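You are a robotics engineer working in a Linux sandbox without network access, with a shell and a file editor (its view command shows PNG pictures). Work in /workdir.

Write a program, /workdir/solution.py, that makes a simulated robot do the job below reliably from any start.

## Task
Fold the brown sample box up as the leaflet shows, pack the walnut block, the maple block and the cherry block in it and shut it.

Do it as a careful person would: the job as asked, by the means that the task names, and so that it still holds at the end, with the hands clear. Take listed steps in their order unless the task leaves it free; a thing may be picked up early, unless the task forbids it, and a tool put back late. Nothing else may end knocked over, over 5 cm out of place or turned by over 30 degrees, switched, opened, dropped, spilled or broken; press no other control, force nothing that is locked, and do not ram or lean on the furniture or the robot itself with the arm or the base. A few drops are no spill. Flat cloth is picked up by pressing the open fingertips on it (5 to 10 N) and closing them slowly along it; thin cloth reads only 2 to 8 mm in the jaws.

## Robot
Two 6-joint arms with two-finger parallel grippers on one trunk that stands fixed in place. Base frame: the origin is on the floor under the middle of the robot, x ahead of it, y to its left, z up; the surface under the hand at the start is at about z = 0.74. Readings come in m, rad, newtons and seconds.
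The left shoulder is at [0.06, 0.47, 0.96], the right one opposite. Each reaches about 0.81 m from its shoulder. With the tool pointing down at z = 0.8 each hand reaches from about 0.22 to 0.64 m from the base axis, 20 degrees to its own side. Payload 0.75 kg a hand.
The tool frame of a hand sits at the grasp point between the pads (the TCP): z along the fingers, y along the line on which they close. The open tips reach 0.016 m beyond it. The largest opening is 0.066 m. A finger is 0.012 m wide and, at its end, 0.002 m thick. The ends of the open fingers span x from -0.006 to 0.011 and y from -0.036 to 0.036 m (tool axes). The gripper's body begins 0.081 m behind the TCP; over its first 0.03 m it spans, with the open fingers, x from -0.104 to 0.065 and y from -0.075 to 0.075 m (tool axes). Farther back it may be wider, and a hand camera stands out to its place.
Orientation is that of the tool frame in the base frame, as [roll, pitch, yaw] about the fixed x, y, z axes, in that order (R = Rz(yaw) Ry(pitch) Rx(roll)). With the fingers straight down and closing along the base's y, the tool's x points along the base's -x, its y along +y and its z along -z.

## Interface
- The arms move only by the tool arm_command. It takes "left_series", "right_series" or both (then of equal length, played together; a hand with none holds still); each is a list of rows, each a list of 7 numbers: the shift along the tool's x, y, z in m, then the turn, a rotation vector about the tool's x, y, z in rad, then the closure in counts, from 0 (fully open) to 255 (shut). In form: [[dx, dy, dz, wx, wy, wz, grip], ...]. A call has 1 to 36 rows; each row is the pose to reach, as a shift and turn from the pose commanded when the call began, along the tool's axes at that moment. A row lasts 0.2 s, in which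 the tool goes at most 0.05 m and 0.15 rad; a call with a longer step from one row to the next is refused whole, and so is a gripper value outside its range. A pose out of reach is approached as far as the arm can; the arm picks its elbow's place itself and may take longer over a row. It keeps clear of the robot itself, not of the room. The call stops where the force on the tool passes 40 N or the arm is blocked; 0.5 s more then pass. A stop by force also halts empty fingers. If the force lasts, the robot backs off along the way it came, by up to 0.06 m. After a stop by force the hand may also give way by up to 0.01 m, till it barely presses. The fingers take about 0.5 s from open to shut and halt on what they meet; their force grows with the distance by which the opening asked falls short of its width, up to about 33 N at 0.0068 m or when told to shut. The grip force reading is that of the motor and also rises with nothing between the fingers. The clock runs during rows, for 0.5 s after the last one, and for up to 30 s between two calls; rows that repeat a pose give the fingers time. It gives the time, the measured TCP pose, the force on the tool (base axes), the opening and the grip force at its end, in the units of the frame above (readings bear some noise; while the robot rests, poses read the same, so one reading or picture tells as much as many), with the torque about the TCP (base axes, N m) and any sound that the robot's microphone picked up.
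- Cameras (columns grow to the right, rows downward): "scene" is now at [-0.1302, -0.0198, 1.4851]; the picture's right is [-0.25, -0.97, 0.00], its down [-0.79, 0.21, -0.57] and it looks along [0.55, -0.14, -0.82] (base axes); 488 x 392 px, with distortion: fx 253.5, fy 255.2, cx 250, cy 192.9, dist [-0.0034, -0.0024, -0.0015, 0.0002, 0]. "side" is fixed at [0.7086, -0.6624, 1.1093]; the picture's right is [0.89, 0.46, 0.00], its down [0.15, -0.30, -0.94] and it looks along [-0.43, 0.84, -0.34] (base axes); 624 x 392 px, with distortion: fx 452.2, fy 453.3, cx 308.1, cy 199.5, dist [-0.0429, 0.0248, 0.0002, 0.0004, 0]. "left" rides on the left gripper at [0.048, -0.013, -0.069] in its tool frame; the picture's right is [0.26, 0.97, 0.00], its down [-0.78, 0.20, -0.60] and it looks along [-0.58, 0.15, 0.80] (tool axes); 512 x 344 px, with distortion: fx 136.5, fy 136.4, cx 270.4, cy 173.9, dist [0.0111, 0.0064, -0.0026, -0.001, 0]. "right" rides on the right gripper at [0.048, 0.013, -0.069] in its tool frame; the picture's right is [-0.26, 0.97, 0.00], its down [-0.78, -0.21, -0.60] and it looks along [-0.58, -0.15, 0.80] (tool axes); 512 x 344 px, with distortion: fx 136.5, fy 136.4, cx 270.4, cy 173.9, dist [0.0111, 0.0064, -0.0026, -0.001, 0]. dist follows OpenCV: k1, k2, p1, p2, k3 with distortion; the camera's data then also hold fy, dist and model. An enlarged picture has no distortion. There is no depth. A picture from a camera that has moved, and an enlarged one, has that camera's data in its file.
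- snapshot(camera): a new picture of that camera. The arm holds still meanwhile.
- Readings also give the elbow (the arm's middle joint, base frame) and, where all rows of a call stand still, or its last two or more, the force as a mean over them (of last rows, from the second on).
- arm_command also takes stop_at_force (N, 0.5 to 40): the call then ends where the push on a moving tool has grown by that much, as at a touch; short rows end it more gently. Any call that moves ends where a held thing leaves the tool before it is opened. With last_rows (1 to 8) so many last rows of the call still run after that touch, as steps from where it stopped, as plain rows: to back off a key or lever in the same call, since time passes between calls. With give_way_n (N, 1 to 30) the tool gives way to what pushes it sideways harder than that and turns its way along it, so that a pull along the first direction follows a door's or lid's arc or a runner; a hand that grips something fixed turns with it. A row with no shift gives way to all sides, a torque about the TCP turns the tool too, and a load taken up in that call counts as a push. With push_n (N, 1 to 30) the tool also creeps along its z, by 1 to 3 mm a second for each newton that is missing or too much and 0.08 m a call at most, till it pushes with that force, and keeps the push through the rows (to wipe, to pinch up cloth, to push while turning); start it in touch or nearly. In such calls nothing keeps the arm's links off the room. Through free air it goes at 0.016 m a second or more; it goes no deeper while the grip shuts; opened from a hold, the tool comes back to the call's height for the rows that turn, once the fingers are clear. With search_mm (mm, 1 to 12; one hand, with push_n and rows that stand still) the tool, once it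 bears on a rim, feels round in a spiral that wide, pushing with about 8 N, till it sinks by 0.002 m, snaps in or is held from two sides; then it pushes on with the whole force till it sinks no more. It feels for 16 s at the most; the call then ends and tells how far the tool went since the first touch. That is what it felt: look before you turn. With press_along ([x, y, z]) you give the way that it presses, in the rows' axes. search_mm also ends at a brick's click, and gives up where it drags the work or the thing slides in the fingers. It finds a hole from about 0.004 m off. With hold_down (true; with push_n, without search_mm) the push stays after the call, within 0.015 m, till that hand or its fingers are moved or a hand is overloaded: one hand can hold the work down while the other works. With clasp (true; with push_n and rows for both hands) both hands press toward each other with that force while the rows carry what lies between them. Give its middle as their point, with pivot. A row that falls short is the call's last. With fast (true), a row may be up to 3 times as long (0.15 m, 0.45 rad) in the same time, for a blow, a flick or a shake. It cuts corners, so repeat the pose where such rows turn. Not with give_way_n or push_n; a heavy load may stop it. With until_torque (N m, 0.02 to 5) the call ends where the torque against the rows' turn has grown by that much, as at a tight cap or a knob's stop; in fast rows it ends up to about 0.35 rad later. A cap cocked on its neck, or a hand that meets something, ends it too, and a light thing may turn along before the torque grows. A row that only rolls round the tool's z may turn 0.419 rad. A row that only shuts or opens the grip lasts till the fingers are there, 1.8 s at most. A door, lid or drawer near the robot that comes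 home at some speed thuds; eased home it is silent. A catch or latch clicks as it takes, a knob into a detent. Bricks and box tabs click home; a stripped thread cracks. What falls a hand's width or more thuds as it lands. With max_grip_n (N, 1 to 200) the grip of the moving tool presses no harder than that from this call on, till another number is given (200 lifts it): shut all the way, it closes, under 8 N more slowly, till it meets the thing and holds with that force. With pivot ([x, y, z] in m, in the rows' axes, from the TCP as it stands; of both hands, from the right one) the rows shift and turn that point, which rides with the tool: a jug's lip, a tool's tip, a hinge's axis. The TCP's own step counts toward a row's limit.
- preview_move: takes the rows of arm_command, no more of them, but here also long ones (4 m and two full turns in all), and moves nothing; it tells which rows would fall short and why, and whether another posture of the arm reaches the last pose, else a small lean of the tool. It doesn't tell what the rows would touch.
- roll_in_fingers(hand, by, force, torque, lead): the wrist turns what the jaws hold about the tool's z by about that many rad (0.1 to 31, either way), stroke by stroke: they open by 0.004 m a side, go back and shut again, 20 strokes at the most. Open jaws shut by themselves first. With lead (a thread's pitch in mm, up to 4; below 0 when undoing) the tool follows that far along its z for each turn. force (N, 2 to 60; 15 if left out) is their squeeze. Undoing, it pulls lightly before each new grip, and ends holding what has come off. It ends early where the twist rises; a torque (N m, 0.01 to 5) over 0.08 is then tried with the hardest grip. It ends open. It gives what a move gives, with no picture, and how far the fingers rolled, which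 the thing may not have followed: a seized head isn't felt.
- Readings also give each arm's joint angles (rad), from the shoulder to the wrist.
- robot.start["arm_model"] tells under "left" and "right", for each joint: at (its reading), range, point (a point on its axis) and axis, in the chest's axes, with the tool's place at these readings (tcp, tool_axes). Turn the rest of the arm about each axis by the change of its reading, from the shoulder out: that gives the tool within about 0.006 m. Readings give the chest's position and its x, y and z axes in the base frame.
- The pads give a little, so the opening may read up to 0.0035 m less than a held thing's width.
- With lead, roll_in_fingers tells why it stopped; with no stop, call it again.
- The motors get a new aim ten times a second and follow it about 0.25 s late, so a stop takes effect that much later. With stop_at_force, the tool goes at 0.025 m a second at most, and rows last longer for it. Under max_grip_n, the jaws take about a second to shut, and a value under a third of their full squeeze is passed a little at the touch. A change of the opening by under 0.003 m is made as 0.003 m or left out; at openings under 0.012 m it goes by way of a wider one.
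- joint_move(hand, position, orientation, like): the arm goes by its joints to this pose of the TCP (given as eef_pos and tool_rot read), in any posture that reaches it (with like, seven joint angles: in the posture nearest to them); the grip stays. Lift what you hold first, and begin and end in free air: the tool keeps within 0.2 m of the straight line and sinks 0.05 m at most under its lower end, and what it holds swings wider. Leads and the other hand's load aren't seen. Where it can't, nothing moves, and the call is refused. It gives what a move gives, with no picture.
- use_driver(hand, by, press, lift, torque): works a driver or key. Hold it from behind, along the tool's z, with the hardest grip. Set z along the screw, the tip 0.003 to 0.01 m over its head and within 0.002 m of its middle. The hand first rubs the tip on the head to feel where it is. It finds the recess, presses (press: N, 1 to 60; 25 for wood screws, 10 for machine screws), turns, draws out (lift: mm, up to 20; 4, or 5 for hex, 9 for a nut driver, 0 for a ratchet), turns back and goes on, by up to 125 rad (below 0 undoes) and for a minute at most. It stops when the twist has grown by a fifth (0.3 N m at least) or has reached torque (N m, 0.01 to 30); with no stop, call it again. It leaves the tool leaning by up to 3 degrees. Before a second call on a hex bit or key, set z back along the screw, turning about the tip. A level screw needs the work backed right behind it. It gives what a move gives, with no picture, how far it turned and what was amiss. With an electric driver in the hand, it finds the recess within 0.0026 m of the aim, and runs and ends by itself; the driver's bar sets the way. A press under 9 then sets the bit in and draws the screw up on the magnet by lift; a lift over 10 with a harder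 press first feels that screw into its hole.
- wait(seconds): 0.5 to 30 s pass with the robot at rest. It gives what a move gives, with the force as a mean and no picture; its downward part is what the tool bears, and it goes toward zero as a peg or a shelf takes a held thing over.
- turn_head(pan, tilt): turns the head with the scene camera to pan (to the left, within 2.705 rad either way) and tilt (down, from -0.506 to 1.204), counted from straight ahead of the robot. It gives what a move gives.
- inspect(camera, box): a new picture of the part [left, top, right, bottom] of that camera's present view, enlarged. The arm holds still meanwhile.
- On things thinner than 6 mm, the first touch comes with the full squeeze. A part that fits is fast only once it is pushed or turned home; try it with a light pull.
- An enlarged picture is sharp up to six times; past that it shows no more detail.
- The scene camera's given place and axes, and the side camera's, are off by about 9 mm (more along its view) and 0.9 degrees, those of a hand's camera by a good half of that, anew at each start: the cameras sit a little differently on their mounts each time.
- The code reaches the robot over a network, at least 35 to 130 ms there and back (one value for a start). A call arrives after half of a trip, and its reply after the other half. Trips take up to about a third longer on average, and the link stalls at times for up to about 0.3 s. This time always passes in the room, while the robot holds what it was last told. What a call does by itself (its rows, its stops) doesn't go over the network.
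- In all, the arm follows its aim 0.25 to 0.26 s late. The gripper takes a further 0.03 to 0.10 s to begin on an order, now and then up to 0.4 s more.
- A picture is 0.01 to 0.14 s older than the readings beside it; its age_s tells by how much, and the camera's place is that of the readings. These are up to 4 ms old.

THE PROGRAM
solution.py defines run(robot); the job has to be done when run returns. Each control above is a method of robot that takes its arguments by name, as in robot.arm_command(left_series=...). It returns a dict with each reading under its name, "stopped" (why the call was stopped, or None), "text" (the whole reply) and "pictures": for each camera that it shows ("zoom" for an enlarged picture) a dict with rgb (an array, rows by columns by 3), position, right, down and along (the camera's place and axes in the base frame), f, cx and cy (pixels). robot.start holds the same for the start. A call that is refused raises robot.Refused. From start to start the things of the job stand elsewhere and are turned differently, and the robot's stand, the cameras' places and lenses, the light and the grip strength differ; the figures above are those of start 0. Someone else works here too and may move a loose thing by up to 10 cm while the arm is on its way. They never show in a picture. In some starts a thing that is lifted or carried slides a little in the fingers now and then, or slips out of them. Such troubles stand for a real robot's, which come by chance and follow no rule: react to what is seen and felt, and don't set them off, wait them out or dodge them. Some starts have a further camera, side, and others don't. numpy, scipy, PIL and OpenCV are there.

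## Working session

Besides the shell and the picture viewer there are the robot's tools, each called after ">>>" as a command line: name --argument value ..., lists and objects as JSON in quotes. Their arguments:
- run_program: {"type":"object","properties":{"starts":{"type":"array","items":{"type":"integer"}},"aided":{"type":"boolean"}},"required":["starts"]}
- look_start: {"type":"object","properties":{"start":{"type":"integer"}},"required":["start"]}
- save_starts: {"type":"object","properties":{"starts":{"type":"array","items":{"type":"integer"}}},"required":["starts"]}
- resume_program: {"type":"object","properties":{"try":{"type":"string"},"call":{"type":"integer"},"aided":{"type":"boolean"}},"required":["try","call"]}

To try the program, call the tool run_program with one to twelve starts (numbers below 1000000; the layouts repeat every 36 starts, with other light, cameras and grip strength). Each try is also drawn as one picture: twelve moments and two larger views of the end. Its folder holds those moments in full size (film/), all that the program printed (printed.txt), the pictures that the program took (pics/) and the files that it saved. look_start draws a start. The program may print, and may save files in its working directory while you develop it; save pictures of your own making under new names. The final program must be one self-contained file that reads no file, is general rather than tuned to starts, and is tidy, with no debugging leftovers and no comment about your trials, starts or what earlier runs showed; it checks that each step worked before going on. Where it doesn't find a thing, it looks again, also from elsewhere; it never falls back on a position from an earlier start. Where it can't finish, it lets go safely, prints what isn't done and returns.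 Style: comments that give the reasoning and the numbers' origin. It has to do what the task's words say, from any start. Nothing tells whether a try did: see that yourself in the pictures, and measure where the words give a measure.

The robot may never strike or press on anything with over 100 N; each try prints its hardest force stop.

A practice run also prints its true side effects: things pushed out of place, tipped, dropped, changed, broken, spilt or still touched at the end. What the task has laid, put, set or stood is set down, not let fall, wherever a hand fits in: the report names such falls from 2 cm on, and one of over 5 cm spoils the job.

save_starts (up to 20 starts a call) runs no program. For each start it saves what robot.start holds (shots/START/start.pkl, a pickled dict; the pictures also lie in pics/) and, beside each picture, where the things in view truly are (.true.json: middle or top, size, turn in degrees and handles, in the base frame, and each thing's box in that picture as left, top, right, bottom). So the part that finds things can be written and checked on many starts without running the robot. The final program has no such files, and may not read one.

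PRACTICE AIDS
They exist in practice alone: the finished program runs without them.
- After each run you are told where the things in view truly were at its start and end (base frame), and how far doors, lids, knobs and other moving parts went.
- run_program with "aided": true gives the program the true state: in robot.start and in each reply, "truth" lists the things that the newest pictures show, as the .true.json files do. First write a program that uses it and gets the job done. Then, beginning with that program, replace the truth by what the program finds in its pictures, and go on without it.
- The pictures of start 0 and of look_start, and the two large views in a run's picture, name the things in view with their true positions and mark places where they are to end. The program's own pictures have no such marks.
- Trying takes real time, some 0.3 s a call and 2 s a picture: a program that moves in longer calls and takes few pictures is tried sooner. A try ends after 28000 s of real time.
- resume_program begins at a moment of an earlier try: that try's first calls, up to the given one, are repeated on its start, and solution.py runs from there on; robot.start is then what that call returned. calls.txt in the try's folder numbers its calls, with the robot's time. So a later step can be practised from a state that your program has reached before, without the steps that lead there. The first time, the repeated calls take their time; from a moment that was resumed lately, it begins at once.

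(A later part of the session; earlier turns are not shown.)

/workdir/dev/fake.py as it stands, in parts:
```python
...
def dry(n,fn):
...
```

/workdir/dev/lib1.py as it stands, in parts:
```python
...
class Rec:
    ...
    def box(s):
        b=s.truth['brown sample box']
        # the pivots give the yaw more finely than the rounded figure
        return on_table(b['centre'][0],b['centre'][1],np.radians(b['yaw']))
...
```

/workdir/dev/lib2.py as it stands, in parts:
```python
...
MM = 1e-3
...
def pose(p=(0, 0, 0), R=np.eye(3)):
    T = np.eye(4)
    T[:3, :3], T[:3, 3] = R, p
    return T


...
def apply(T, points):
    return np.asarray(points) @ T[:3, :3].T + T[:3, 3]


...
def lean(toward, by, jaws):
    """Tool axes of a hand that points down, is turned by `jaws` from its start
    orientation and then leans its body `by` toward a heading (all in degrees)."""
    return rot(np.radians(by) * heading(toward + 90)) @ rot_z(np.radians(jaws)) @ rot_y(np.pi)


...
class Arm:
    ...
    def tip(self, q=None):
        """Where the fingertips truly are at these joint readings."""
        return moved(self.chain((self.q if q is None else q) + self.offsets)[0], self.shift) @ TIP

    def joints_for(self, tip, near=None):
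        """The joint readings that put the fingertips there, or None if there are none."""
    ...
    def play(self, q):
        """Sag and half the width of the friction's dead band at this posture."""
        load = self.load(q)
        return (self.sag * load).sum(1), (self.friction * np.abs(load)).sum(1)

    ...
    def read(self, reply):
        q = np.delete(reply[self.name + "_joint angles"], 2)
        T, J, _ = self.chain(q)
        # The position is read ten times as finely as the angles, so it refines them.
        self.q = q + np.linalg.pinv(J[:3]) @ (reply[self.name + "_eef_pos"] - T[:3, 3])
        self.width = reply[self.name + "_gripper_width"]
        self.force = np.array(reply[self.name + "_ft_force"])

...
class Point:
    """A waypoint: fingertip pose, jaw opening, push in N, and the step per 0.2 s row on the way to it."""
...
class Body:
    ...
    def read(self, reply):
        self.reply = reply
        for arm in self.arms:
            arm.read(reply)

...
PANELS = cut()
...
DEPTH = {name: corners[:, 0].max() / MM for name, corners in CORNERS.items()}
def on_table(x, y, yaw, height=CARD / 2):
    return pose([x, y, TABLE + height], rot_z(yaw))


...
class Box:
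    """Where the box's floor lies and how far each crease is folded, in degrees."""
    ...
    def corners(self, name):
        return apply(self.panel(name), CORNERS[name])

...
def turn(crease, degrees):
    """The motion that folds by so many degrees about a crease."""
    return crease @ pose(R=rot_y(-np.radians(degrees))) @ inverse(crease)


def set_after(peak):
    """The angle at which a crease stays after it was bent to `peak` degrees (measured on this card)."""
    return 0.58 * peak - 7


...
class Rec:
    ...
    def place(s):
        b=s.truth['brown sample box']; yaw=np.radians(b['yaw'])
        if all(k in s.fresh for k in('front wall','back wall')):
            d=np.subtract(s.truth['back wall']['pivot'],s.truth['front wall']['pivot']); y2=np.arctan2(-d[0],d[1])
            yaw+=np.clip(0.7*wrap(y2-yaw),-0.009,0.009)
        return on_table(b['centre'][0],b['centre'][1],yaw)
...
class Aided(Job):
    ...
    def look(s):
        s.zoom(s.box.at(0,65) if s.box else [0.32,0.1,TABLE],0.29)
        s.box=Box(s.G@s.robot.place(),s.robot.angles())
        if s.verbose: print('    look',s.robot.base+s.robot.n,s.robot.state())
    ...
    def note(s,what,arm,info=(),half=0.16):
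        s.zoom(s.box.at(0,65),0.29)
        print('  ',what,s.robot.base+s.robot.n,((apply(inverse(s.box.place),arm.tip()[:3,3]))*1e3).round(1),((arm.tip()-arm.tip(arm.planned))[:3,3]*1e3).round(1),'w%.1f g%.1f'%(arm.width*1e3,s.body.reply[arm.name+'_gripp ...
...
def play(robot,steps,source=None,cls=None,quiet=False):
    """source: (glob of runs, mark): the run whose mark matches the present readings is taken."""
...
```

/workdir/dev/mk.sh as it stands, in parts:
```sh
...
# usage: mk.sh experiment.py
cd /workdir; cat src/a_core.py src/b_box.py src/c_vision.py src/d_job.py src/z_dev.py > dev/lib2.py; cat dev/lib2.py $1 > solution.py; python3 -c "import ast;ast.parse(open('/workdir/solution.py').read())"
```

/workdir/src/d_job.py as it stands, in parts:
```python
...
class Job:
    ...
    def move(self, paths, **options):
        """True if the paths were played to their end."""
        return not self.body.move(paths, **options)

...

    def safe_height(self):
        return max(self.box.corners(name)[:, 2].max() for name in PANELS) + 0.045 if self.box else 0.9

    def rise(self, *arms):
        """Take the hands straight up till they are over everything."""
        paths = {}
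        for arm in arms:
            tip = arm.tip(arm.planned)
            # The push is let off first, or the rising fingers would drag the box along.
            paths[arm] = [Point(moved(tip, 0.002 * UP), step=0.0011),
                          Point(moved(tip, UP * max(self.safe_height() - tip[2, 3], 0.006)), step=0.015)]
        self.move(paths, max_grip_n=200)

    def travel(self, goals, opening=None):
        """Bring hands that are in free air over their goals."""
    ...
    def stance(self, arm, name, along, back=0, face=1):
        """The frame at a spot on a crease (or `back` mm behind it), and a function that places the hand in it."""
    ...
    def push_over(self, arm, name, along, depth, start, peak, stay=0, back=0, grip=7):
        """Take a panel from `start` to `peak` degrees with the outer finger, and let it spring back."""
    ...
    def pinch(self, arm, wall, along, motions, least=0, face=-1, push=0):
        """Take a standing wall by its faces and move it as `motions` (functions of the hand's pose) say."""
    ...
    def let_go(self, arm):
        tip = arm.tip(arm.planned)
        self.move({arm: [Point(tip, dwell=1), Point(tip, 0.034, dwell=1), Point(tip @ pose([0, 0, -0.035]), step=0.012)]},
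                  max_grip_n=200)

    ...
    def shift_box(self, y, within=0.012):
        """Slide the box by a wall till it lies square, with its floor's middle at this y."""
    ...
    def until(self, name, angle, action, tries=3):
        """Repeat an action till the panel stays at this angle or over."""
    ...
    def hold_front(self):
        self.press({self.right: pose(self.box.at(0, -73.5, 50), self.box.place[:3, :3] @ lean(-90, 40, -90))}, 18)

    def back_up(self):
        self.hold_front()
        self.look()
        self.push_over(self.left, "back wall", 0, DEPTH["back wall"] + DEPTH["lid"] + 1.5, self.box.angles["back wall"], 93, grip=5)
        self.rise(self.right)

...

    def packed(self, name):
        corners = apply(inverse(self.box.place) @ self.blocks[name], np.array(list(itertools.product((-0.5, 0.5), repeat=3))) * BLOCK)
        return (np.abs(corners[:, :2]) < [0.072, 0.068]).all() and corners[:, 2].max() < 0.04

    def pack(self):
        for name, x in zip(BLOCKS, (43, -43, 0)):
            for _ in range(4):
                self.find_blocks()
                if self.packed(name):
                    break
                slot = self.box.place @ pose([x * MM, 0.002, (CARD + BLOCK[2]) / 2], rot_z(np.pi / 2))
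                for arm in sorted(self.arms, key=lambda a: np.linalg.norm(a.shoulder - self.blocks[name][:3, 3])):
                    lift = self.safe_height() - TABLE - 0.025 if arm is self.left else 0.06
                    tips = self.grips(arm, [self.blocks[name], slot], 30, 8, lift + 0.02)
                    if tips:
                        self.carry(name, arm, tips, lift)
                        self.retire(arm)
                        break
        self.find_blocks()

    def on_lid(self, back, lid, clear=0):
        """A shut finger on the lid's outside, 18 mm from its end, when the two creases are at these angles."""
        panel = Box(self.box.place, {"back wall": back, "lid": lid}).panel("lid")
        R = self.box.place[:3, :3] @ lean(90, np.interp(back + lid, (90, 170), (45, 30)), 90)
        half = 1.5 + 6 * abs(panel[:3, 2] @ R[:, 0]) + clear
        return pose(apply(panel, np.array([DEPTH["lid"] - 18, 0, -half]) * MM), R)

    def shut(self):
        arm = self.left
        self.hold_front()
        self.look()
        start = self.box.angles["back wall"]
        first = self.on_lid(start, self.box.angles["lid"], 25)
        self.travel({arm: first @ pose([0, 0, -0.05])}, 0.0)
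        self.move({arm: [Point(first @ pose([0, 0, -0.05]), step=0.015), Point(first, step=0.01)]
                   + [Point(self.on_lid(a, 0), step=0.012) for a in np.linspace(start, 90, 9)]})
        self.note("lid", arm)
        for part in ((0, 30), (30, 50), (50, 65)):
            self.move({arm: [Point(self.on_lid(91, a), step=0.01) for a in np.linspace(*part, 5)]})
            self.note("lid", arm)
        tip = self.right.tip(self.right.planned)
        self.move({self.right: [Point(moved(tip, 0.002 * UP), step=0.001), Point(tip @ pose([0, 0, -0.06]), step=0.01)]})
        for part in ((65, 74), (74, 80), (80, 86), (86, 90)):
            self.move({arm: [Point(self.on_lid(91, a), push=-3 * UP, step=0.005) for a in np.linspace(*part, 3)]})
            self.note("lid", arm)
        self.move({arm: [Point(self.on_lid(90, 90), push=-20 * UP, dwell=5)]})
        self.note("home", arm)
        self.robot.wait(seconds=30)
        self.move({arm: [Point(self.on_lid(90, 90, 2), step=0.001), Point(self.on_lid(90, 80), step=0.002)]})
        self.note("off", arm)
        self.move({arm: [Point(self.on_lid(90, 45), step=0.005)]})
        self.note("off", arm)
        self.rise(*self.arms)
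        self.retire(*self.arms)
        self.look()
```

View /workdir/runs/038_start5/film.png

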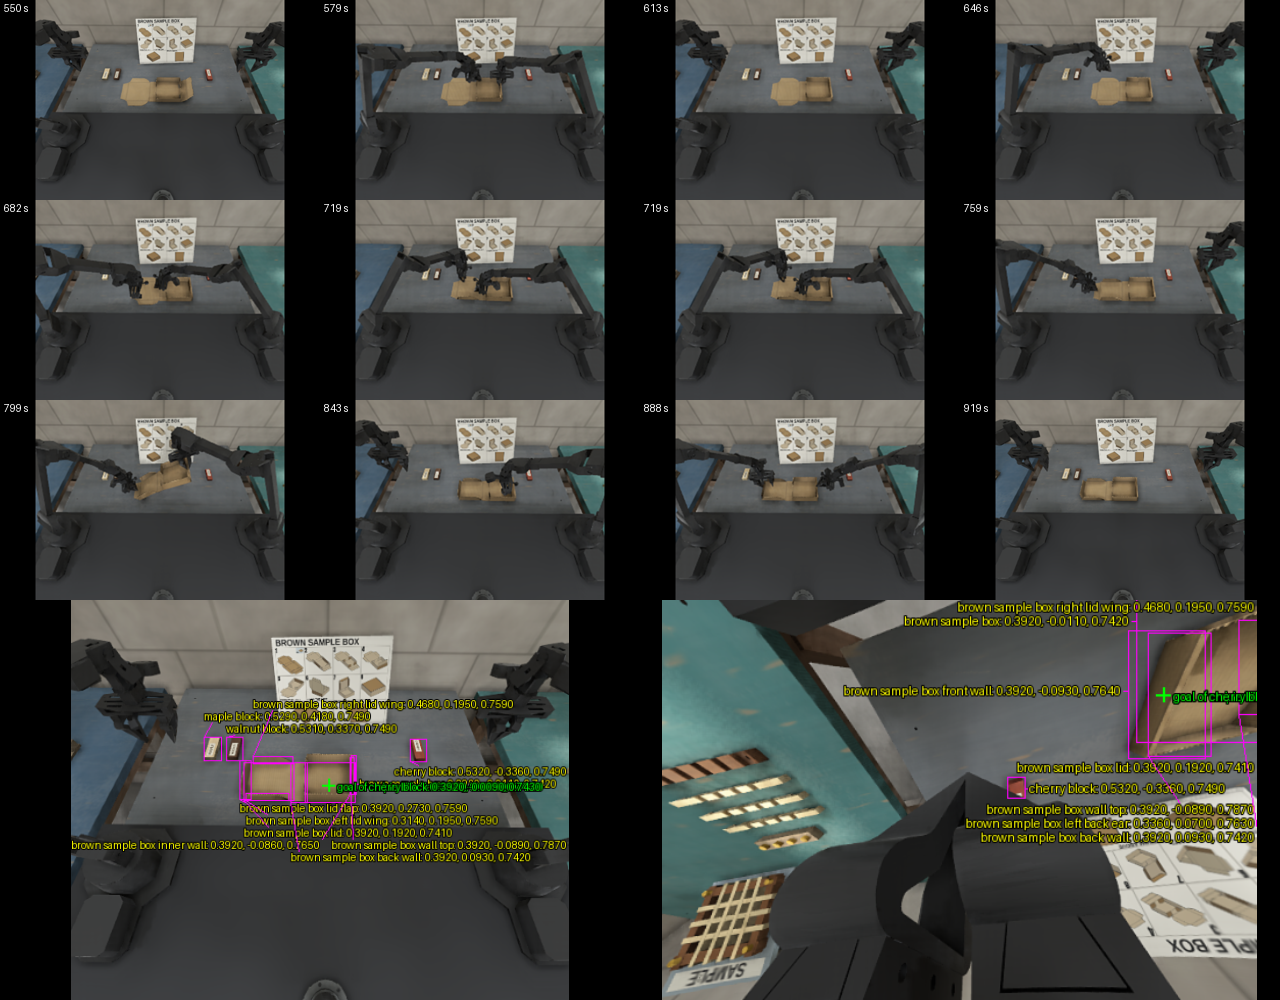

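```bash
cd /workdir; python3 - <<'E'
import re
s=open('src/d_job.py').read()
old=s[s.index("    def back_up(self):"):s.index("    def packed(self, name):")]
new='''    def lift_lid(self, by=45):
        """First bend of the back wall: the flap serves as a handle to raise the lid by."""
        self.hold_front()
        self.look()
        crease = self.box.crease("back wall")
        angles = np.r_[np.linspace(0, by, 8)[1:], np.linspace(by, set_after(by), 5)[1:]]
        self.pinch(self.left, "flap", 0, [functools.partial(np.matmul, turn(crease, angle)) for angle in angles])
        self.let_go(self.left)
        self.look()
        self.rise(*self.arms)

    def back_up(self):
        self.hold_front()
        self.look()
        self.push_over(self.left, "back wall", 0, DEPTH["back wall"] + DEPTH["lid"] + 1.5, self.box.angles["back wall"], 93, grip=5)
        self.look()
        self.rise(*self.arms)

    def back_wall(self):
        self.shift_box(-0.02, 0.02)
        self.until("back wall", 10, self.lift_lid)
        self.until("back wall", 30, self.back_up)

'''
s=s.replace(old,new)
open('src/d_job.py','w').write(s)
E
cat dev/mk.sh; cat /tmp/t9.py; cat dev/dry.py | head -80
```

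```text
#!/bin/bash
# usage: mk.sh experiment.py
cd /workdir; cat src/a_core.py src/b_box.py src/c_vision.py src/d_job.py src/z_dev.py > dev/lib2.py; cat dev/lib2.py $1 > solution.py; python3 -c "import ast;ast.parse(open('/workdir/solution.py').read())"
exec(open('/workdir/dev/dry.py').read())
def g(job):
    watch(job); job.box=Box(WORK,{k:89 for k in PANELS if k not in('floor','lid','flap','back wall')}); job.robot.wait=lambda **k:None
    job.blocks={'walnut':on_table(0.53,0.337,0,0.009),'maple':on_table(0.53,0.418,0,0.009),'cherry':on_table(0.53,-0.336,0,0.009)}
    def until(name,angle,action,tries=3):
        print(name,angle); action(); job.retire(*job.arms); job.box.angles[name]={5:10,7:12,8:12,35:46,30:46}.get(angle,77)
    job.until=until
    def shift(y,within=0.012): job.box.place=on_table(0.39,y,0)
    job.shift_box=shift
    job.flap(); job.back_wall()
    c=job.carry
    def carry(name,arm,tips,h): print(name,arm.name,h,[t[:3,[0,2]].T.round(2) for t in tips[1:]]); c(name,arm,tips,h); job.blocks[name]=moved(job.box.place,0.01*UP)
    job.carry=carry
    job.pack(); print('shut'); job.shut(); print(job.nrows,job.ncalls)
dry(1,g)
# kinematic dry run with a rough collision model (no simulation)
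exec(open('/workdir/dev/fake.py').read())
def grid(x,y,z,st=8):
    a=[np.linspace(l,h,int((h-l)/st)+2) for l,h in (x,y,z)]
    P=np.array(list(itertools.product(*a))); keep=sum((P[:,i]==a[i][0])|(P[:,i]==a[i][-1]) for i in range(3))>0
    return P[keep]*MM
def hand_points(arm,q,w):
    F=[]
    for side in (1,-1):
        c=finger_corners(side,w).reshape(5,4,3)
        for a,b in zip(c[:-1],c[1:]):
            for s in np.linspace(0,1,5): F.append(a+s*(b-a))
    F=np.vstack(F); y=13*arm.sign
    B=np.vstack([grid((-18,18),(-80,80),(-125,-97)),grid((30,66),(y-16,y+16),(-105,-72)),grid((-106,-60),(-22,22),(-165,-115)),grid((-40,40),(-40,40),(-215,-125),12)])
    T=arm.tip(q); _,_,(sh,el,wr)=arm.chain(q)
    A=np.vstack([a+s*(b-a) for a,b in ((sh,el),(el,wr)) for s in np.linspace(0,1,15)])
    return apply(T,F),apply(T,B),A
def watch(job,verbose=True):
    body=job.body; job.tag=''
    def move(paths,**o):
        R={arm:Body.rows(arm,pts) for arm,pts in paths.items()}; n=max(map(len,R.values())); worst=[9,9,9,9,9]
        for i in range(n):
            for arm,rows in R.items():
                q,w,p=rows[min(i,len(rows)-1)]; arm.planned=arm.q=q; arm.opening=w; arm.width=max(w,0.035); arm.push=p
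            H=[hand_points(a,a.q,a.opening) for a in job.arms]; P=[np.vstack(h[:2]) for h in H]
            d=min(gap(*P),gap(H[0][2],P[1])-0.04,gap(H[1][2],P[0])-0.04)
            allp=np.vstack(P); deck=np.hypot(np.maximum(allp[:,0]-0.17,0),np.maximum(allp[:,2]-0.833,0)).min()
            worst=np.minimum(worst,[d,min(h[1][:,2].min() for h in H)-TABLE,deck,min(a.q[4] for a in job.arms),min(a.q[2] for a in job.arms)])
        job.nrows+=n; job.ncalls+=1
        if verbose and (worst[0]<0.025 or worst[1]<0.03 or worst[2]<0.015 or worst[3]<0.4): print('   ',job.ncalls,'hands %.0f body-table %.0f deck %.0f q4 %.2f q2 %.2f'%(*(np.array(worst[:3])*1e3),*worst[3:]))
        return None
    body.move=move; job.ncalls=0; job.note=lambda *a,**k:None; job.slow=False
```

```bash
cd /workdir; cat > dev/x2.py <<'E'
def run(robot):
    play(robot,['back_wall','pack','shut'],('038_*','flap'),quiet=True)
E
sed -i 's/{5:10,7:12,8:12,35:46,30:46}/{5:10,7:12,8:12,10:19,35:46,30:46}/' /tmp/t9.py; dev/mk.sh dev/x2.py; python3 /tmp/t9.py 2>&1 | tail -30
```

```text
flap 8
flap 67.1
    15 hands 24 body-table 52 deck 100 q4 0.55 q2 1.37
    16 hands 24 body-table 52 deck 100 q4 0.55 q2 1.37
back wall 10
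back wall 30
walnut left 0.1945765554273429 [array([[ 0.  ,  0.94, -0.34],
       [-0.  , -0.34, -0.94]])]
maple left 0.1945765554273429 [array([[ 0.  ,  1.  , -0.09],
       [-0.  , -0.09, -1.  ]])]
cherry right 0.06 [array([[-0., -1., -0.],
       [ 0.,  0., -1.]])]
shut
963 81
```

>>> resume_program --try "038_start5" --call 374 --aided true

```text
start 5: the program ran to its end; ended at 1052 s after 98 calls; force stops 0; side effects: none; picture: runs/039_start5/film.png
truly, at the start (base frame, m): brown sample box middle [0.329, 0.026, 0.741], turned 23.0 degrees; walnut block middle [0.564, 0.159, 0.749], turned -75.0 degrees; brown sample box inside top [0.328, 0.028, 0.743], turned 23.0 degrees; maple block middle [0.552, 0.032, 0.749], turned -17.0 degrees; cherry block middle [0.608, -0.079, 0.749], turned -91.0 degrees; brown sample box left front ear middle [0.276, -0.113, 0.741], turned to -0.0 degrees (shut 90.0, open 0.0); brown sample box inner wall middle [0.391, -0.117, 0.741], turned to 0.0 degrees (shut 90.0, open 0.0); brown sample box wall top middle [0.381, -0.093, 0.741], turned to -0.0 degrees (shut 90.0, open 0.0); brown sample box front wall middle [0.371, -0.069, 0.741], turned to -0.0 degrees (shut 90.0, open 0.0); brown sample box left side middle [0.234, -0.015, 0.741], turned to 0.0 degrees (shut 90.0, open 0.0); brown sample box right front ear middle [0.467, -0.03, 0.741], turned to -0.0 degrees (shut 90.0, open 0.0); brown sample box back wall middle [0.288, 0.122, 0.741], turned to -0.0 degrees (shut 90.0, open 0.0); brown sample box left back ear middle [0.193, 0.08, 0.741], turned to 0.0 degrees (shut 90.0, open 0.0); brown sample box lid middle [0.248, 0.213, 0.741], turned to -0.0 degrees (shut 90.0, open 0.0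); brown sample box left lid wing middle [0.161, 0.178, 0.741], turned to 0.0 degrees (shut 90.0, open 0.0); brown sample box right side middle [0.425, 0.068, 0.741], turned to 0.0 degrees (shut 90.0, open 0.0)
truly, at the end (base frame, m): brown sample box middle [0.394, -0.011, 0.741], turned 0.0 degrees; walnut block middle [0.531, 0.337, 0.749], turned 0.0 degrees; brown sample box inside top [0.394, -0.009, 0.743], turned 0.0 degrees; maple block middle [0.529, 0.418, 0.749], turned 0.0 degrees; cherry block middle [0.532, -0.336, 0.749], turned -179.0 degrees; brown sample box lid flap middle [0.395, 0.276, 0.773], turned to 60.1 degrees (shut 90.0, open 0.0); brown sample box left lid wing middle [0.317, 0.194, 0.769], turned to 87.7 degrees (shut 90.0, open 0.0); brown sample box lid middle [0.395, 0.192, 0.752], turned to -3.0 degrees (shut 90.0, open 0.0); brown sample box right lid wing middle [0.471, 0.193, 0.769], turned to 93.0 degrees (shut 90.0, open 0.0); brown sample box wall top middle [0.393, -0.089, 0.787], turned to 88.3 degrees (shut 90.0, open 0.0); brown sample box front wall middle [0.393, -0.093, 0.764], turned to 89.3 degrees (shut 90.0, open 0.0); brown sample box inner wall middle [0.393, -0.086, 0.765], turned to 90.8 degrees (shut 90.0, open 0.0); brown sample box left back ear middle [0.338, 0.07, 0.764], turned to 84.1 degrees (shut 90.0, open 0.0); brown sample box back wall middle [0.394, 0.093, 0.744], turned to 6.8 degrees (shut 90.0, open 0.0); brown sample box right back ear middle [0.451, 0.07, 0.764], turned to 82.8 degrees (shut 90.0, open 0.0)
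truly, parts that move: brown sample box left front ear turns from 90 (shut) to 0 (open) degrees: -0 at the start, -0 to -0 on the way, -0 at the end; brown sample box inner wall turns from 90 (shut) to 0 (open) degrees: 0 at the start, 0 to 91.1 on the way, 90.8 at the end; brown sample box wall top turns from 90 (shut) to 0 (open) degrees: -0 at the start, -0 to 91.5 on the way, 88.3 at the end; brown sample box front wall turns from 90 (shut) to 0 (open) degrees: -0 at the start, -0 to 90.6 on the way, 89.3 at the end; brown sample box left side turns from 90 (shut) to 0 (open) degrees: 0 at the start, 0 to 91.7 on the way, 89.9 at the end; brown sample box right front ear turns from 90 (shut) to 0 (open) degrees: -0 at the start, -0 to -0 on the way, -0 at the end; brown sample box back wall turns from 90 (shut) to 0 (open) degrees: -0 at the start, -0.1 to 16.4 on the way, 6.8 at the end; brown sample box left back ear turns from 90 (shut) to 0 (open) degrees: 0 at the start, 0 to 86.2 on the way, 84.1 at the end
real s 226 calls 98
```

```bash
cd /workdir; cat runs/039_start5/out.txt | cut -c1-220
```

```text
resumed /workdir/runs/038_start5/marks.pkl flap 0.0086
== back_wall
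    look 382 [0.39, -0.015] y0 t0 fw=89 wt=88 iw=91 flap=78 fs?=90 ns?=92 ffe?=90 nfe?=90 fbe=82 nbe=84 fW=93 nW=88
    look 385 [0.39, -0.015] y0 t0 
   rolled 390 [  0.1 216.1 149.1] [ 0.1  1.4 -1.7] w1.9 g29.0 [-10.6  14.1  -1.7] [0.391, -0.014] y0 t1 lid=15 flap=75 nbe=85
    look 393 [0.391, -0.014] y0 t0 bw?=16 lid=-1
    look 396 [0.391, -0.014] y0 t0 bw=7
    look 399 [0.391, -0.014] y0 t0 
   rolled 404 [ -0.1 199.3 163.4] [-0.1  0.7 -0.7] w1.9 g28.8 [-11.7  16.4  -2.9] [0.392, -0.014] y0 t1 lid=13 fbe=85
    look 407 [0.392, -0.013] y0 t0 lid=-1 fbe=83
    look 410 [0.392, -0.013] y0 t0 bw=10
    look 413 [0.392, -0.013] y0 t0 
   rolled 418 [ -0.3 190.4 169.5] [-0.3  0.4 -0.7] w1.9 g25.1 [-13.4  18.   -2.3] [0.393, -0.013] y-1 t1 lid=12 flap=72 ns=90 fbe=85
    look 421 [0.393, -0.013] y0 t0 lid=-1 flap=74 fbe=83
    look 424 [0.393, -0.013] y0 t0 bw=12
    look 427 [0.393, -0.013] y0 t0 
   peak 433 [ -1.5  50.6 188. ] [-1.5 -0.9 -0. ] w45.1 g0.0 [-13.3  16.6  -3.6] [0.393, -0.012] y0 t0 bw=8 lid=-3
    look 437 [0.393, -0.012] y0 t0 
    look 440 [0.393, -0.012] y0 t0 
    look 443 [0.393, -0.012] y0 t0 
   peak 449 [ -1.2  50.6 188.1] [-1.2 -0.9  0.1] w45.6 g0.1 [-13.6  16.6  -5.1] [0.393, -0.012] y0 t0 flap?=61
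    look 453 [0.393, -0.012] y0 t0 
    look 456 [0.393, -0.012] y0 t0 
    look 459 [0.393, -0.012] y0 t0 
   peak 465 [ -1.1  50.5 187.4] [-1.1 -1.  -0.7] w44.9 g0.2 [-13.8  16.3  -4.4] [0.394, -0.011] y0 t0 
    look 469 [0.394, -0.011] y0 t0 
    look 472 [0.394, -0.011] y0 t0 
Traceback (most recent call last):
  File "solution.py", line 1274, in play
    getattr(job,step)() if isinstance(step,str) else step(job)
    ~~~~~~~~~~~~~~~~~^^
  File "solution.py", line 1092, in back_wall
    self.until("back wall", 30, self.back_up)
    ~~~~~~~~~~^^^^^^^^^^^^^^^^^^^^^^^^^^^^^^^
  File "solution.py", line 922, in until
    raise Trouble(f"the {name} does not stay up")
<run_path>.Trouble: the back wall does not stay up
MARK end 472 t 1052
```

View /workdir/runs/039_start5/film.png

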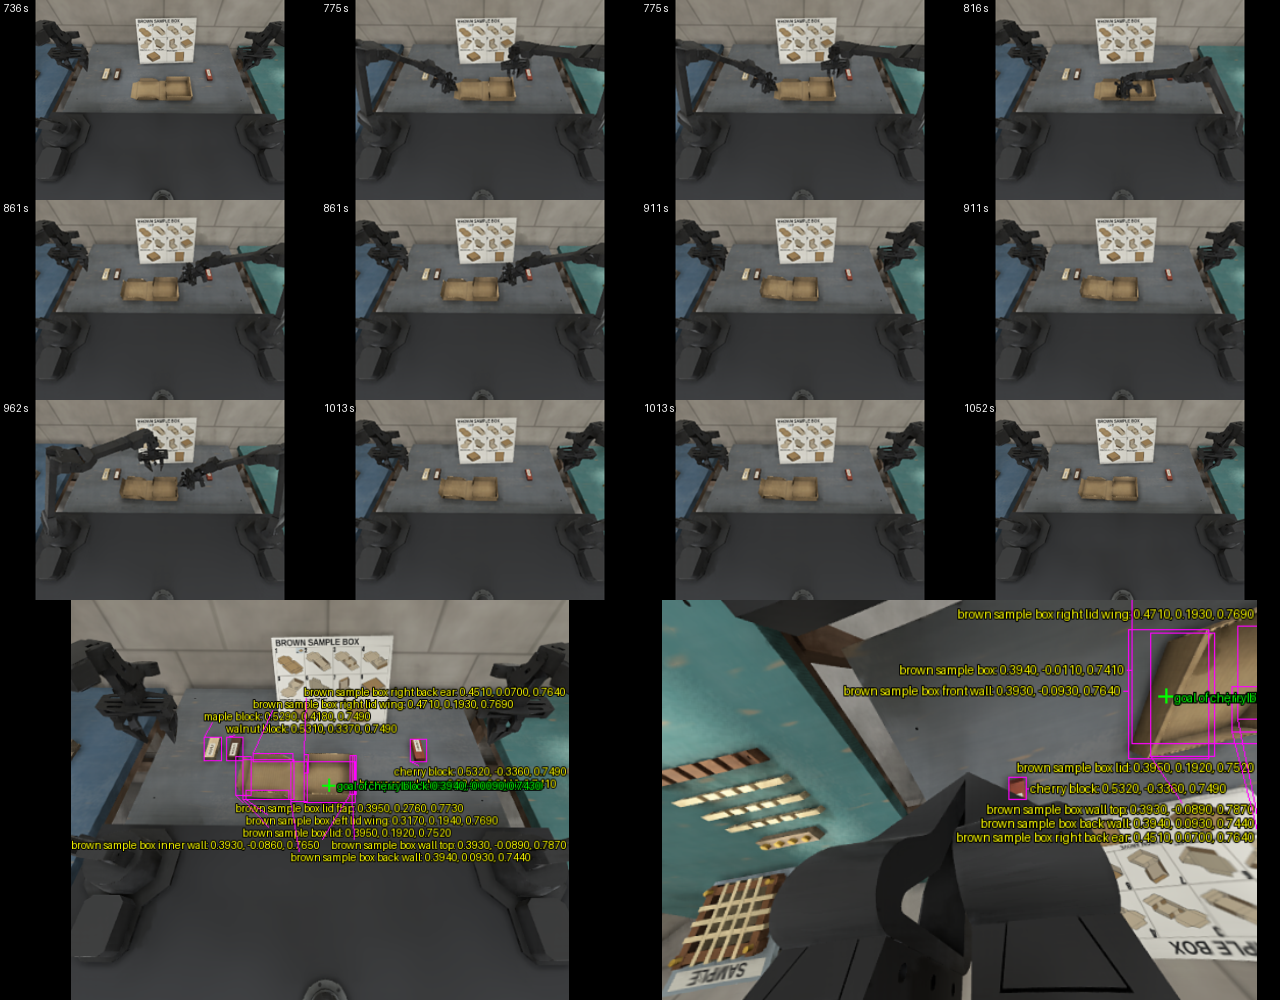

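```bash
cd /workdir; python3 - <<'E'
s=open('src/d_job.py').read()
old=s[s.index("    def lift_lid(self"):s.index("    def packed(self, name):")]
new='''    def lift_lid(self, by=66):
        """First bend of the back wall: the flap serves as a handle to raise the lid by."""
        self.hold_front()
        self.look()
        crease, start = self.box.crease("back wall"), self.box.angles["back wall"]
        # The lid's own crease gives by 15 degrees meanwhile, which is lost on the back wall.
        angles = np.r_[np.linspace(start, by, 8)[1:], np.linspace(by, set_after(by - 15), 5)[1:]] - start
        self.pinch(self.left, "flap", 0, [functools.partial(np.matmul, turn(crease, angle)) for angle in angles])
        self.let_go(self.left)
        self.look()
        self.rise(*self.arms)

    def on_lid(self, back, lid, clear=0):
        """A shut finger on the lid's outside, 18 mm from its end, when the two creases are at these angles."""
        panel = Box(self.box.place, {"back wall": back, "lid": lid}).panel("lid")
        R = self.box.place[:3, :3] @ lean(90, np.interp(back + lid, (60, 90, 170), (50, 45, 30)), 90)
        # While the lid is flatter than the finger, its end rides on the finger's side as on a ramp.
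        ramp = max(1.5 + 18 * (panel[:3, 2] @ R[:, 2]) / min(panel[:3, 0] @ R[:, 2], -0.5), 0)
        half = 1.5 + 6 * abs(panel[:3, 2] @ R[:, 0]) + ramp + clear
        return pose(apply(panel, np.array([DEPTH["lid"] - 18, 0, -half]) * MM), R)

    def raise_lid(self, clear):
        """Get a finger behind the lid's end and push it up till the back wall stands against the ears."""
        back, lid = self.box.angles["back wall"], self.box.angles["lid"]
        first = self.on_lid(back, lid, clear)
        outside = first @ pose([0, 0, -0.045])
        self.travel({self.left: outside}, 0.0)
        return self.move({self.left: [Point(outside, step=0.015), Point(first, step=0.01)]
                          + [Point(self.on_lid(back + s * (91 - back), lid + s * (18 - lid)), step=0.015) for s in np.linspace(0, 1, 12)]})

    def back_up(self):
        self.hold_front()
        self.look()
        if self.raise_lid(9):
            self.note("peak", self.left)
            self.robot.wait(seconds=5)
            self.move({self.left: [Point(self.on_lid(a, 0, 5), step=0.015) for a in np.linspace(90, 38, 7)]})
        self.move({self.left: [Point(self.left.tip(self.left.planned) @ pose([0, 0, -0.045]), step=0.012)]})
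        self.look()
        self.rise(*self.arms)

    def back_wall(self):
        self.shift_box(-0.02, 0.02)
        self.until("back wall", 12, self.lift_lid)
        self.until("back wall", 30, self.back_up)

'''
s=s.replace(old,new)
old=s[s.index("    def on_lid(self, back, lid, clear=0):",s.index("    def pack(self)")):s.index("    def shut(self):")]
s=s.replace(old+"    def shut(self):","    def shut(self):")
old=s[s.index('        start = self.box.angles["back wall"]\n        first = self.on_lid(start'):s.index('        self.note("lid", arm)\n        for part in ((0, 30)')]
s=s.replace(old,"        self.raise_lid(20)\n").replace("((0, 30), (30, 50), (50, 65))","((18, 35), (35, 50), (50, 65))")
open('src/d_job.py','w').write(s)
E
sed -i 's/10:19/12:17/' /tmp/t9.py; dev/mk.sh dev/x2.py; python3 /tmp/t9.py 2>&1 | tail -30; tail -32 src/d_job.py
```

```text
flap 8
flap 67.1
    15 hands 24 body-table 52 deck 100 q4 0.55 q2 1.37
    16 hands 24 body-table 52 deck 100 q4 0.55 q2 1.37
back wall 12
Traceback (most recent call last):
  File "/tmp/t9.py", line 15, in <module>
    dry(1,g)
    ~~~^^^^^
  File "<string>", line 24, in dry
  File "/tmp/t9.py", line 10, in g
    job.flap(); job.back_wall()
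                ~~~~~~~~~~~~~^^
  File "<string>", line 1114, in back_wall
  File "/tmp/t9.py", line 6, in until
    print(name,angle); action(); job.retire(*job.arms); job.box.angles[name]={5:10,7:12,8:12,12:17,35:46,30:46}.get(angle,77)
                       ~~~~~~^^
  File "<string>", line 1078, in lift_lid
  File "<string>", line 864, in pinch
  File "<string>", line 809, in plan
Trouble: the box is out of the left hand's reach
                    lift = self.safe_height() - TABLE - 0.025 if arm is self.left else 0.06
                    tips = self.grips(arm, [self.blocks[name], slot], 30, 8, lift + 0.02)
                    if tips:
                        self.carry(name, arm, tips, lift)
                        self.retire(arm)
                        break
        self.find_blocks()

    def shut(self):
        arm = self.left
        self.hold_front()
        self.look()
        self.raise_lid(20)
        self.note("lid", arm)
        for part in ((18, 35), (35, 50), (50, 65)):
            self.move({arm: [Point(self.on_lid(91, a), step=0.01) for a in np.linspace(*part, 5)]})
            self.note("lid", arm)
        tip = self.right.tip(self.right.planned)
        self.move({self.right: [Point(moved(tip, 0.002 * UP), step=0.001), Point(tip @ pose([0, 0, -0.06]), step=0.01)]})
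        for part in ((65, 74), (74, 80), (80, 86), (86, 90)):
            self.move({arm: [Point(self.on_lid(91, a), push=-3 * UP, step=0.005) for a in np.linspace(*part, 3)]})
            self.note("lid", arm)
        self.move({arm: [Point(self.on_lid(90, 90), push=-20 * UP, dwell=5)]})
        self.note("home", arm)
        self.robot.wait(seconds=30)
        self.move({arm: [Point(self.on_lid(90, 90, 2), step=0.001), Point(self.on_lid(90, 80), step=0.002)]})
        self.note("off", arm)
        self.move({arm: [Point(self.on_lid(90, 45), step=0.005)]})
        self.note("off", arm)
        self.rise(*self.arms)
        self.retire(*self.arms)
        self.look()
```

```bash
cd /workdir; cat > /tmp/t10.py <<'E'
exec(open('/workdir/dev/dry.py').read())
def g(job):
    for y in (-0.02,0.02,-0.06):
      job.box=Box(on_table(0.39,y,0),{'flap':78})
      arm=job.left
      hand=job.stance(arm,'flap',0,face=-1)[1]; crease=job.box.crease('back wall')
      for aside in (0,10,20):
        tip=hand(3,12.5,0,12,aside)
        print(y,aside,[ (a,None if (q:=arm.joints_for(turn(crease,a)@tip)) is None else q[[2,4]].round(2).tolist()) for a in (45,50,55,60,66)])
dry(1,g)
E
python3 /tmp/t10.py
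```

```text
-0.02 0 [(45, [1.23, 1.72]), (50, [1.07, 1.86]), (55, [0.88, 2.02]), (60, None), (66, None)]
-0.02 10 [(45, [1.36, 1.58]), (50, [1.21, 1.72]), (55, [1.05, 1.86]), (60, [0.84, 2.01]), (66, None)]
-0.02 20 [(45, [1.51, 1.44]), (50, [1.37, 1.58]), (55, [1.23, 1.71]), (60, [1.06, 1.84]), (66, [0.82, 2.01])]
0.02 0 [(45, [1.41, 1.62]), (50, [1.28, 1.76]), (55, [1.14, 1.89]), (60, [0.97, 2.03]), (66, None)]
0.02 10 [(45, [1.53, 1.49]), (50, [1.41, 1.62]), (55, [1.27, 1.75]), (60, [1.13, 1.88]), (66, [0.91, 2.05])]
0.02 20 [(45, [1.67, 1.36]), (50, [1.56, 1.49]), (55, [1.43, 1.61]), (60, [1.3, 1.74]), (66, [1.12, 1.88])]
-0.06 0 [(45, [1.0, 1.83]), (50, [0.78, 2.0]), (55, None), (60, None), (66, None)]
-0.06 10 [(45, [1.15, 1.68]), (50, [0.97, 1.83]), (55, [0.72, 2.01]), (60, None), (66, None)]
-0.06 20 [(45, [1.32, 1.53]), (50, [1.16, 1.68]), (55, [0.97, 1.82]), (60, [0.73, 1.98]), (66, None)]
```

```bash
cd /workdir; python3 - <<'E'
s=open('src/d_job.py').read()
s=s.replace('self.shift_box(-0.02, 0.02)\n        self.until("back wall", 12','self.shift_box(0.015, 0.015)\n        self.until("back wall", 12').replace("def lift_lid(self, by=66)","def lift_lid(self, by=62)")
open('src/d_job.py','w').write(s)
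E
dev/mk.sh dev/x2.py; python3 /tmp/t9.py 2>&1 | tail -30
```

```text
flap 67.1
    15 hands 24 body-table 52 deck 100 q4 0.55 q2 1.37
    16 hands 24 body-table 52 deck 100 q4 0.55 q2 1.37
back wall 12
back wall 30
    33 hands 110 body-table 23 deck 140 q4 0.58 q2 1.71
walnut left 0.1945765554273429 [array([[-0.  , -0.98,  0.17],
       [-0.  , -0.17, -0.98]])]
maple left 0.1945765554273429 [array([[ 0.,  1., -0.],
       [-0., -0., -1.]])]
cherry right 0.06 [array([[-0., -1., -0.],
       [ 0.,  0., -1.]])]
Traceback (most recent call last):
  File "/tmp/t9.py", line 15, in <module>
    dry(1,g)
    ~~~^^^^^
  File "<string>", line 24, in dry
  File "/tmp/t9.py", line 14, in g
    job.pack(); print('shut'); job.shut(); print(job.nrows,job.ncalls)
    ~~~~~~~~^^
  File "<string>", line 1132, in pack
  File "/tmp/t9.py", line 12, in carry
    def carry(name,arm,tips,h): print(name,arm.name,h,[t[:3,[0,2]].T.round(2) for t in tips[1:]]); c(name,arm,tips,h); job.blocks[name]=moved(job.box.place,0.01*UP)
                                                                                                   ~^^^^^^^^^^^^^^^^^
  File "<string>", line 738, in carry
  File "<string>", line 621, in rise
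  File "<string>", line 605, in move
  File "<string>", line 21, in move
  File "<string>", line 252, in rows
Trouble: the right hand cannot go straight to [0.39  0.017 0.96 ]
```

```bash
cd /workdir; python3 - <<'E'
s=open('src/d_job.py').read()
old=s[s.index("    def safe_height(self):"):s.index("    def rise(self")]
new='''    def safe_height(self, arm):
        """Over this height a hand clears the box; the right one never has to pass over the raised lid."""
        if not self.box:
            return 0.9
        skip = ("lid", "flap", "far wing", "near wing") if arm is self.right and self.box.angles["back wall"] > 10 else ()
        return max(self.box.corners(name)[:, 2].max() for name in PANELS if name not in skip) + 0.045

'''
s=s.replace(old,new).replace("self.safe_height()","self.safe_height(arm)")
open('src/d_job.py','w').write(s)
E
dev/mk.sh dev/x2.py; python3 /tmp/t9.py 2>&1 | tail -8
```

```text
walnut left 0.1945765554273429 [array([[-0.  , -0.98,  0.17],
       [-0.  , -0.17, -0.98]])]
maple left 0.1945765554273429 [array([[ 0.,  1., -0.],
       [-0., -0., -1.]])]
cherry right 0.06 [array([[-0., -1., -0.],
       [ 0.,  0., -1.]])]
shut
922 78
```

>>> resume_program --try "038_start5" --call 374 --aided true

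```text
start 5: the program ran to its end; ended at 1086 s after 100 calls; force stops 0; side effects: none; picture: runs/040_start5/film.png
truly, at the start (base frame, m): brown sample box middle [0.329, 0.026, 0.741], turned 23.0 degrees; walnut block middle [0.564, 0.159, 0.749], turned -75.0 degrees; brown sample box inside top [0.328, 0.028, 0.743], turned 23.0 degrees; maple block middle [0.552, 0.032, 0.749], turned -17.0 degrees; cherry block middle [0.608, -0.079, 0.749], turned -91.0 degrees; brown sample box left front ear middle [0.276, -0.113, 0.741], turned to -0.0 degrees (shut 90.0, open 0.0); brown sample box inner wall middle [0.391, -0.117, 0.741], turned to 0.0 degrees (shut 90.0, open 0.0); brown sample box wall top middle [0.381, -0.093, 0.741], turned to -0.0 degrees (shut 90.0, open 0.0); brown sample box front wall middle [0.371, -0.069, 0.741], turned to -0.0 degrees (shut 90.0, open 0.0); brown sample box left side middle [0.234, -0.015, 0.741], turned to 0.0 degrees (shut 90.0, open 0.0); brown sample box right front ear middle [0.467, -0.03, 0.741], turned to -0.0 degrees (shut 90.0, open 0.0); brown sample box back wall middle [0.288, 0.122, 0.741], turned to -0.0 degrees (shut 90.0, open 0.0); brown sample box left back ear middle [0.193, 0.08, 0.741], turned to 0.0 degrees (shut 90.0, open 0.0); brown sample box lid middle [0.248, 0.213, 0.741], turned to -0.0 degrees (shut 90.0, open 0.0); brown sample box left lid wing middle [0.161, 0.178, 0.741], turned to 0.0 degrees (shut 90.0, open 0.0); brown sample box right side middle [0.425, 0.068, 0.741], turned to 0.0 degrees (shut 90.0, open 0.0)
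truly, at the end (base frame, m): brown sample box middle [0.388, 0.017, 0.741], turned 1.0 degrees; walnut block middle [0.431, 0.018, 0.752], turned -90.0 degrees; brown sample box inside top [0.388, 0.019, 0.743], turned 1.0 degrees; maple block middle [0.337, 0.019, 0.752], turned -87.0 degrees; cherry block middle [0.385, 0.017, 0.752], turned -89.0 degrees; brown sample box lid flap middle [0.387, 0.069, 0.939], turned to 0.6 degrees (shut 90.0, open 0.0); brown sample box lid middle [0.387, 0.101, 0.849], turned to 57.0 degrees (shut 90.0, open 0.0); brown sample box left lid wing middle [0.31, 0.083, 0.847], turned to 87.6 degrees (shut 90.0, open 0.0); brown sample box right lid wing middle [0.464, 0.085, 0.847], turned to 92.2 degrees (shut 90.0, open 0.0); brown sample box back wall middle [0.387, 0.113, 0.759], turned to 52.3 degrees (shut 90.0, open 0.0); brown sample box left back ear middle [0.331, 0.096, 0.764], turned to 86.5 degrees (shut 90.0, open 0.0); brown sample box wall top middle [0.389, -0.061, 0.787], turned to 88.2 degrees (shut 90.0, open 0.0); brown sample box right back ear middle [0.444, 0.098, 0.764], turned to 86.3 degrees (shut 90.0, open 0.0); brown sample box front wall middle [0.39, -0.065, 0.764], turned to 89.3 degrees (shut 90.0, open 0.0); brown sample box inner wall middle [0.389, -0.057, 0.765], turned to 90.9 degrees (shut 90.0, open 0.0)
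truly, parts that move: brown sample box left front ear turns from 90 (shut) to 0 (open) degrees: -0 at the start, -0 to -0 on the way, -0 at the end; brown sample box inner wall turns from 90 (shut) to 0 (open) degrees: 0 at the start, 0 to 90.9 on the way, 90.9 at the end; brown sample box wall top turns from 90 (shut) to 0 (open) degrees: -0 at the start, -0 to 88.3 on the way, 88.2 at the end; brown sample box front wall turns from 90 (shut) to 0 (open) degrees: -0 at the start, -0 to 90.6 on the way, 89.3 at the end; brown sample box left side turns from 90 (shut) to 0 (open) degrees: 0 at the start, 0 to 91.7 on the way, 89.4 at the end; brown sample box right front ear turns from 90 (shut) to 0 (open) degrees: -0 at the start, -0 to -0 on the way, -0 at the end; brown sample box back wall turns from 90 (shut) to 0 (open) degrees: -0 at the start, -0.5 to 90.6 on the way, 52.3 at the end; brown sample box left back ear turns from 90 (shut) to 0 (open) degrees: 0 at the start, 0 to 90.1 on the way, 86.5 at the end
real s 273 calls 100
```

```bash
cd /workdir; cat runs/040_start5/out.txt | cut -c1-220
```

```text
resumed /workdir/runs/038_start5/marks.pkl flap 0.0086
== back_wall
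    look 382 [0.39, 0.021] y0 t0 fw=89 wt=88 iw=91 flap=78 fs?=90 ns?=92 ffe?=90 nfe?=90 fbe=82 nbe=84 fW=93 nW=88
    look 385 [0.39, 0.021] y0 t0 
   rolled 390 [  0.4 165.5 183.1] [ 0.4  0.9 -0.2] w1.9 g28.6 [-13.5  19.2  -1.4] [0.391, 0.021] y0 t1 lid=14 flap=75 fbe=86 nbe=87
    look 393 [0.39, 0.021] y0 t0 bw?=20 flap=77 fbe=83 nbe=84
    look 396 [0.39, 0.021] y0 t0 bw=16
    look 399 [0.39, 0.021] y1 t0 
   peak 402 [  1.3  41.9 173.3] [ 1.3  0.8 -0.5] w0.0 g22.7 [-9.6 10.4  1. ] [0.391, 0.021] y1 t0 bw=91 lid=18 ns=90 fbe=90
    look 406 [0.391, 0.022] y1 t0 bw?=43 lid=7 fbe=85 nbe=86
    look 409 [0.391, 0.022] y0 t0 
MARK back_wall 409 t 922
== pack
    blocks [('walnut', 0.532, 0.332, 0.749, 0), ('maple', 0.53, 0.413, 0.749, 0), ('cherry', 0.529, -0.341, 0.749, -179)]
    blocks [('walnut', 0.432, 0.017, 0.752, -90), ('maple', 0.53, 0.413, 0.749, 0), ('cherry', 0.529, -0.341, 0.749, -179)]
    blocks [('walnut', 0.432, 0.017, 0.752, -90), ('maple', 0.53, 0.413, 0.749, 0), ('cherry', 0.529, -0.341, 0.749, -179)]
    blocks [('walnut', 0.428, 0.017, 0.752, -90), ('maple', 0.345, 0.02, 0.752, -90), ('cherry', 0.529, -0.341, 0.749, -179)]
    blocks [('walnut', 0.428, 0.017, 0.752, -90), ('maple', 0.345, 0.02, 0.752, -90), ('cherry', 0.529, -0.341, 0.749, -179)]
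    blocks [('walnut', 0.43, 0.017, 0.752, -90), ('maple', 0.335, 0.019, 0.752, -87), ('cherry', 0.384, 0.017, 0.752, -89)]
    blocks [('walnut', 0.43, 0.017, 0.752, -90), ('maple', 0.335, 0.019, 0.752, -87), ('cherry', 0.384, 0.017, 0.752, -89)]
MARK pack 443 t 1006
== shut
    look 446 [0.388, 0.022] y1 t0 
   lid 449 [  0.2  41.4 173.1] [ 0.2  0.3 -0.7] w0.0 g22.9 [-9.1  9.6  1.9] [0.388, 0.022] y1 t0 bw=91 lid=19 nbe=90
   lid 451 [  1.3   4.6 155.4] [ 1.2  0.5 -0.4] w0.0 g22.6 [-9.5 11.1  1.7] [0.388, 0.022] y1 t0 lid=35 fbe=90
   lid 453 [  0.9 -22.5 132. ] [0.9 0.3 0.8] w0.0 g22.7 [-8.8 11.8  2.3] [0.388, 0.022] y1 t0 lid=50
   lid 455 [  1.1 -41.5 103.1] [ 1.1 -0.2  1.1] w0.0 g23.0 [-10.7  14.1   2. ] [0.388, 0.022] y1 t0 lid=65
   lid 458 [  0.2 -48.3  79.1] [ 0.2  0.2 -3.8] w0.0 g23.0 [-10.4  13.5   2.7] [0.388, 0.022] y1 t0 lid=76
   lid 460 [  2.3 -53.8  76.7] [ 2.3 -2.1  7. ] w0.0 g22.9 [-11.   13.    9.7] [0.39, 0.017] y1 t0 
   lid 462 [  0.9 -55.8  58.7] [ 0.9 -2.2  2.5] w0.0 g22.7 [-4.6  6.9  6.3] [0.391, 0.014] y1 t0 lid=85 flap=45
   lid 464 [  1.2 -56.8  53.6] [ 1.2 -2.8  6.3] w0.0 g22.6 [-4.2  6.6 11.2] [0.392, 0.013] y1 t0 lid=87 flap=21
   home 466 [ -1.9 -50.4  49. ] [-1.9  2.7 -0.5] w0.0 g22.7 [ 4.7 -6.8  7.8] [0.389, 0.017] y1 t0 bw=87 lid=93 flap=-22
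   off 469 [ -1.  -49.4  68.3] [-1.   1.1 -3.5] w0.0 g22.4 [  8.3 -10.8  -7.8] [0.388, 0.017] y1 t0 lid=84 flap=-2
   off 471 [ -1.4 -12.4 139.7] [-1.4 -0.4 -2.3] w0.0 g23.2 [ 10.8 -12.2  -5.1] [0.388, 0.017] y1 t0 bw=76 lid=60
    look 474 [0.388, 0.017] y1 t0 bw=52 lid=57 fbe=86 nbe=86
MARK shut 474 t 1086
MARK end 474 t 1086
```

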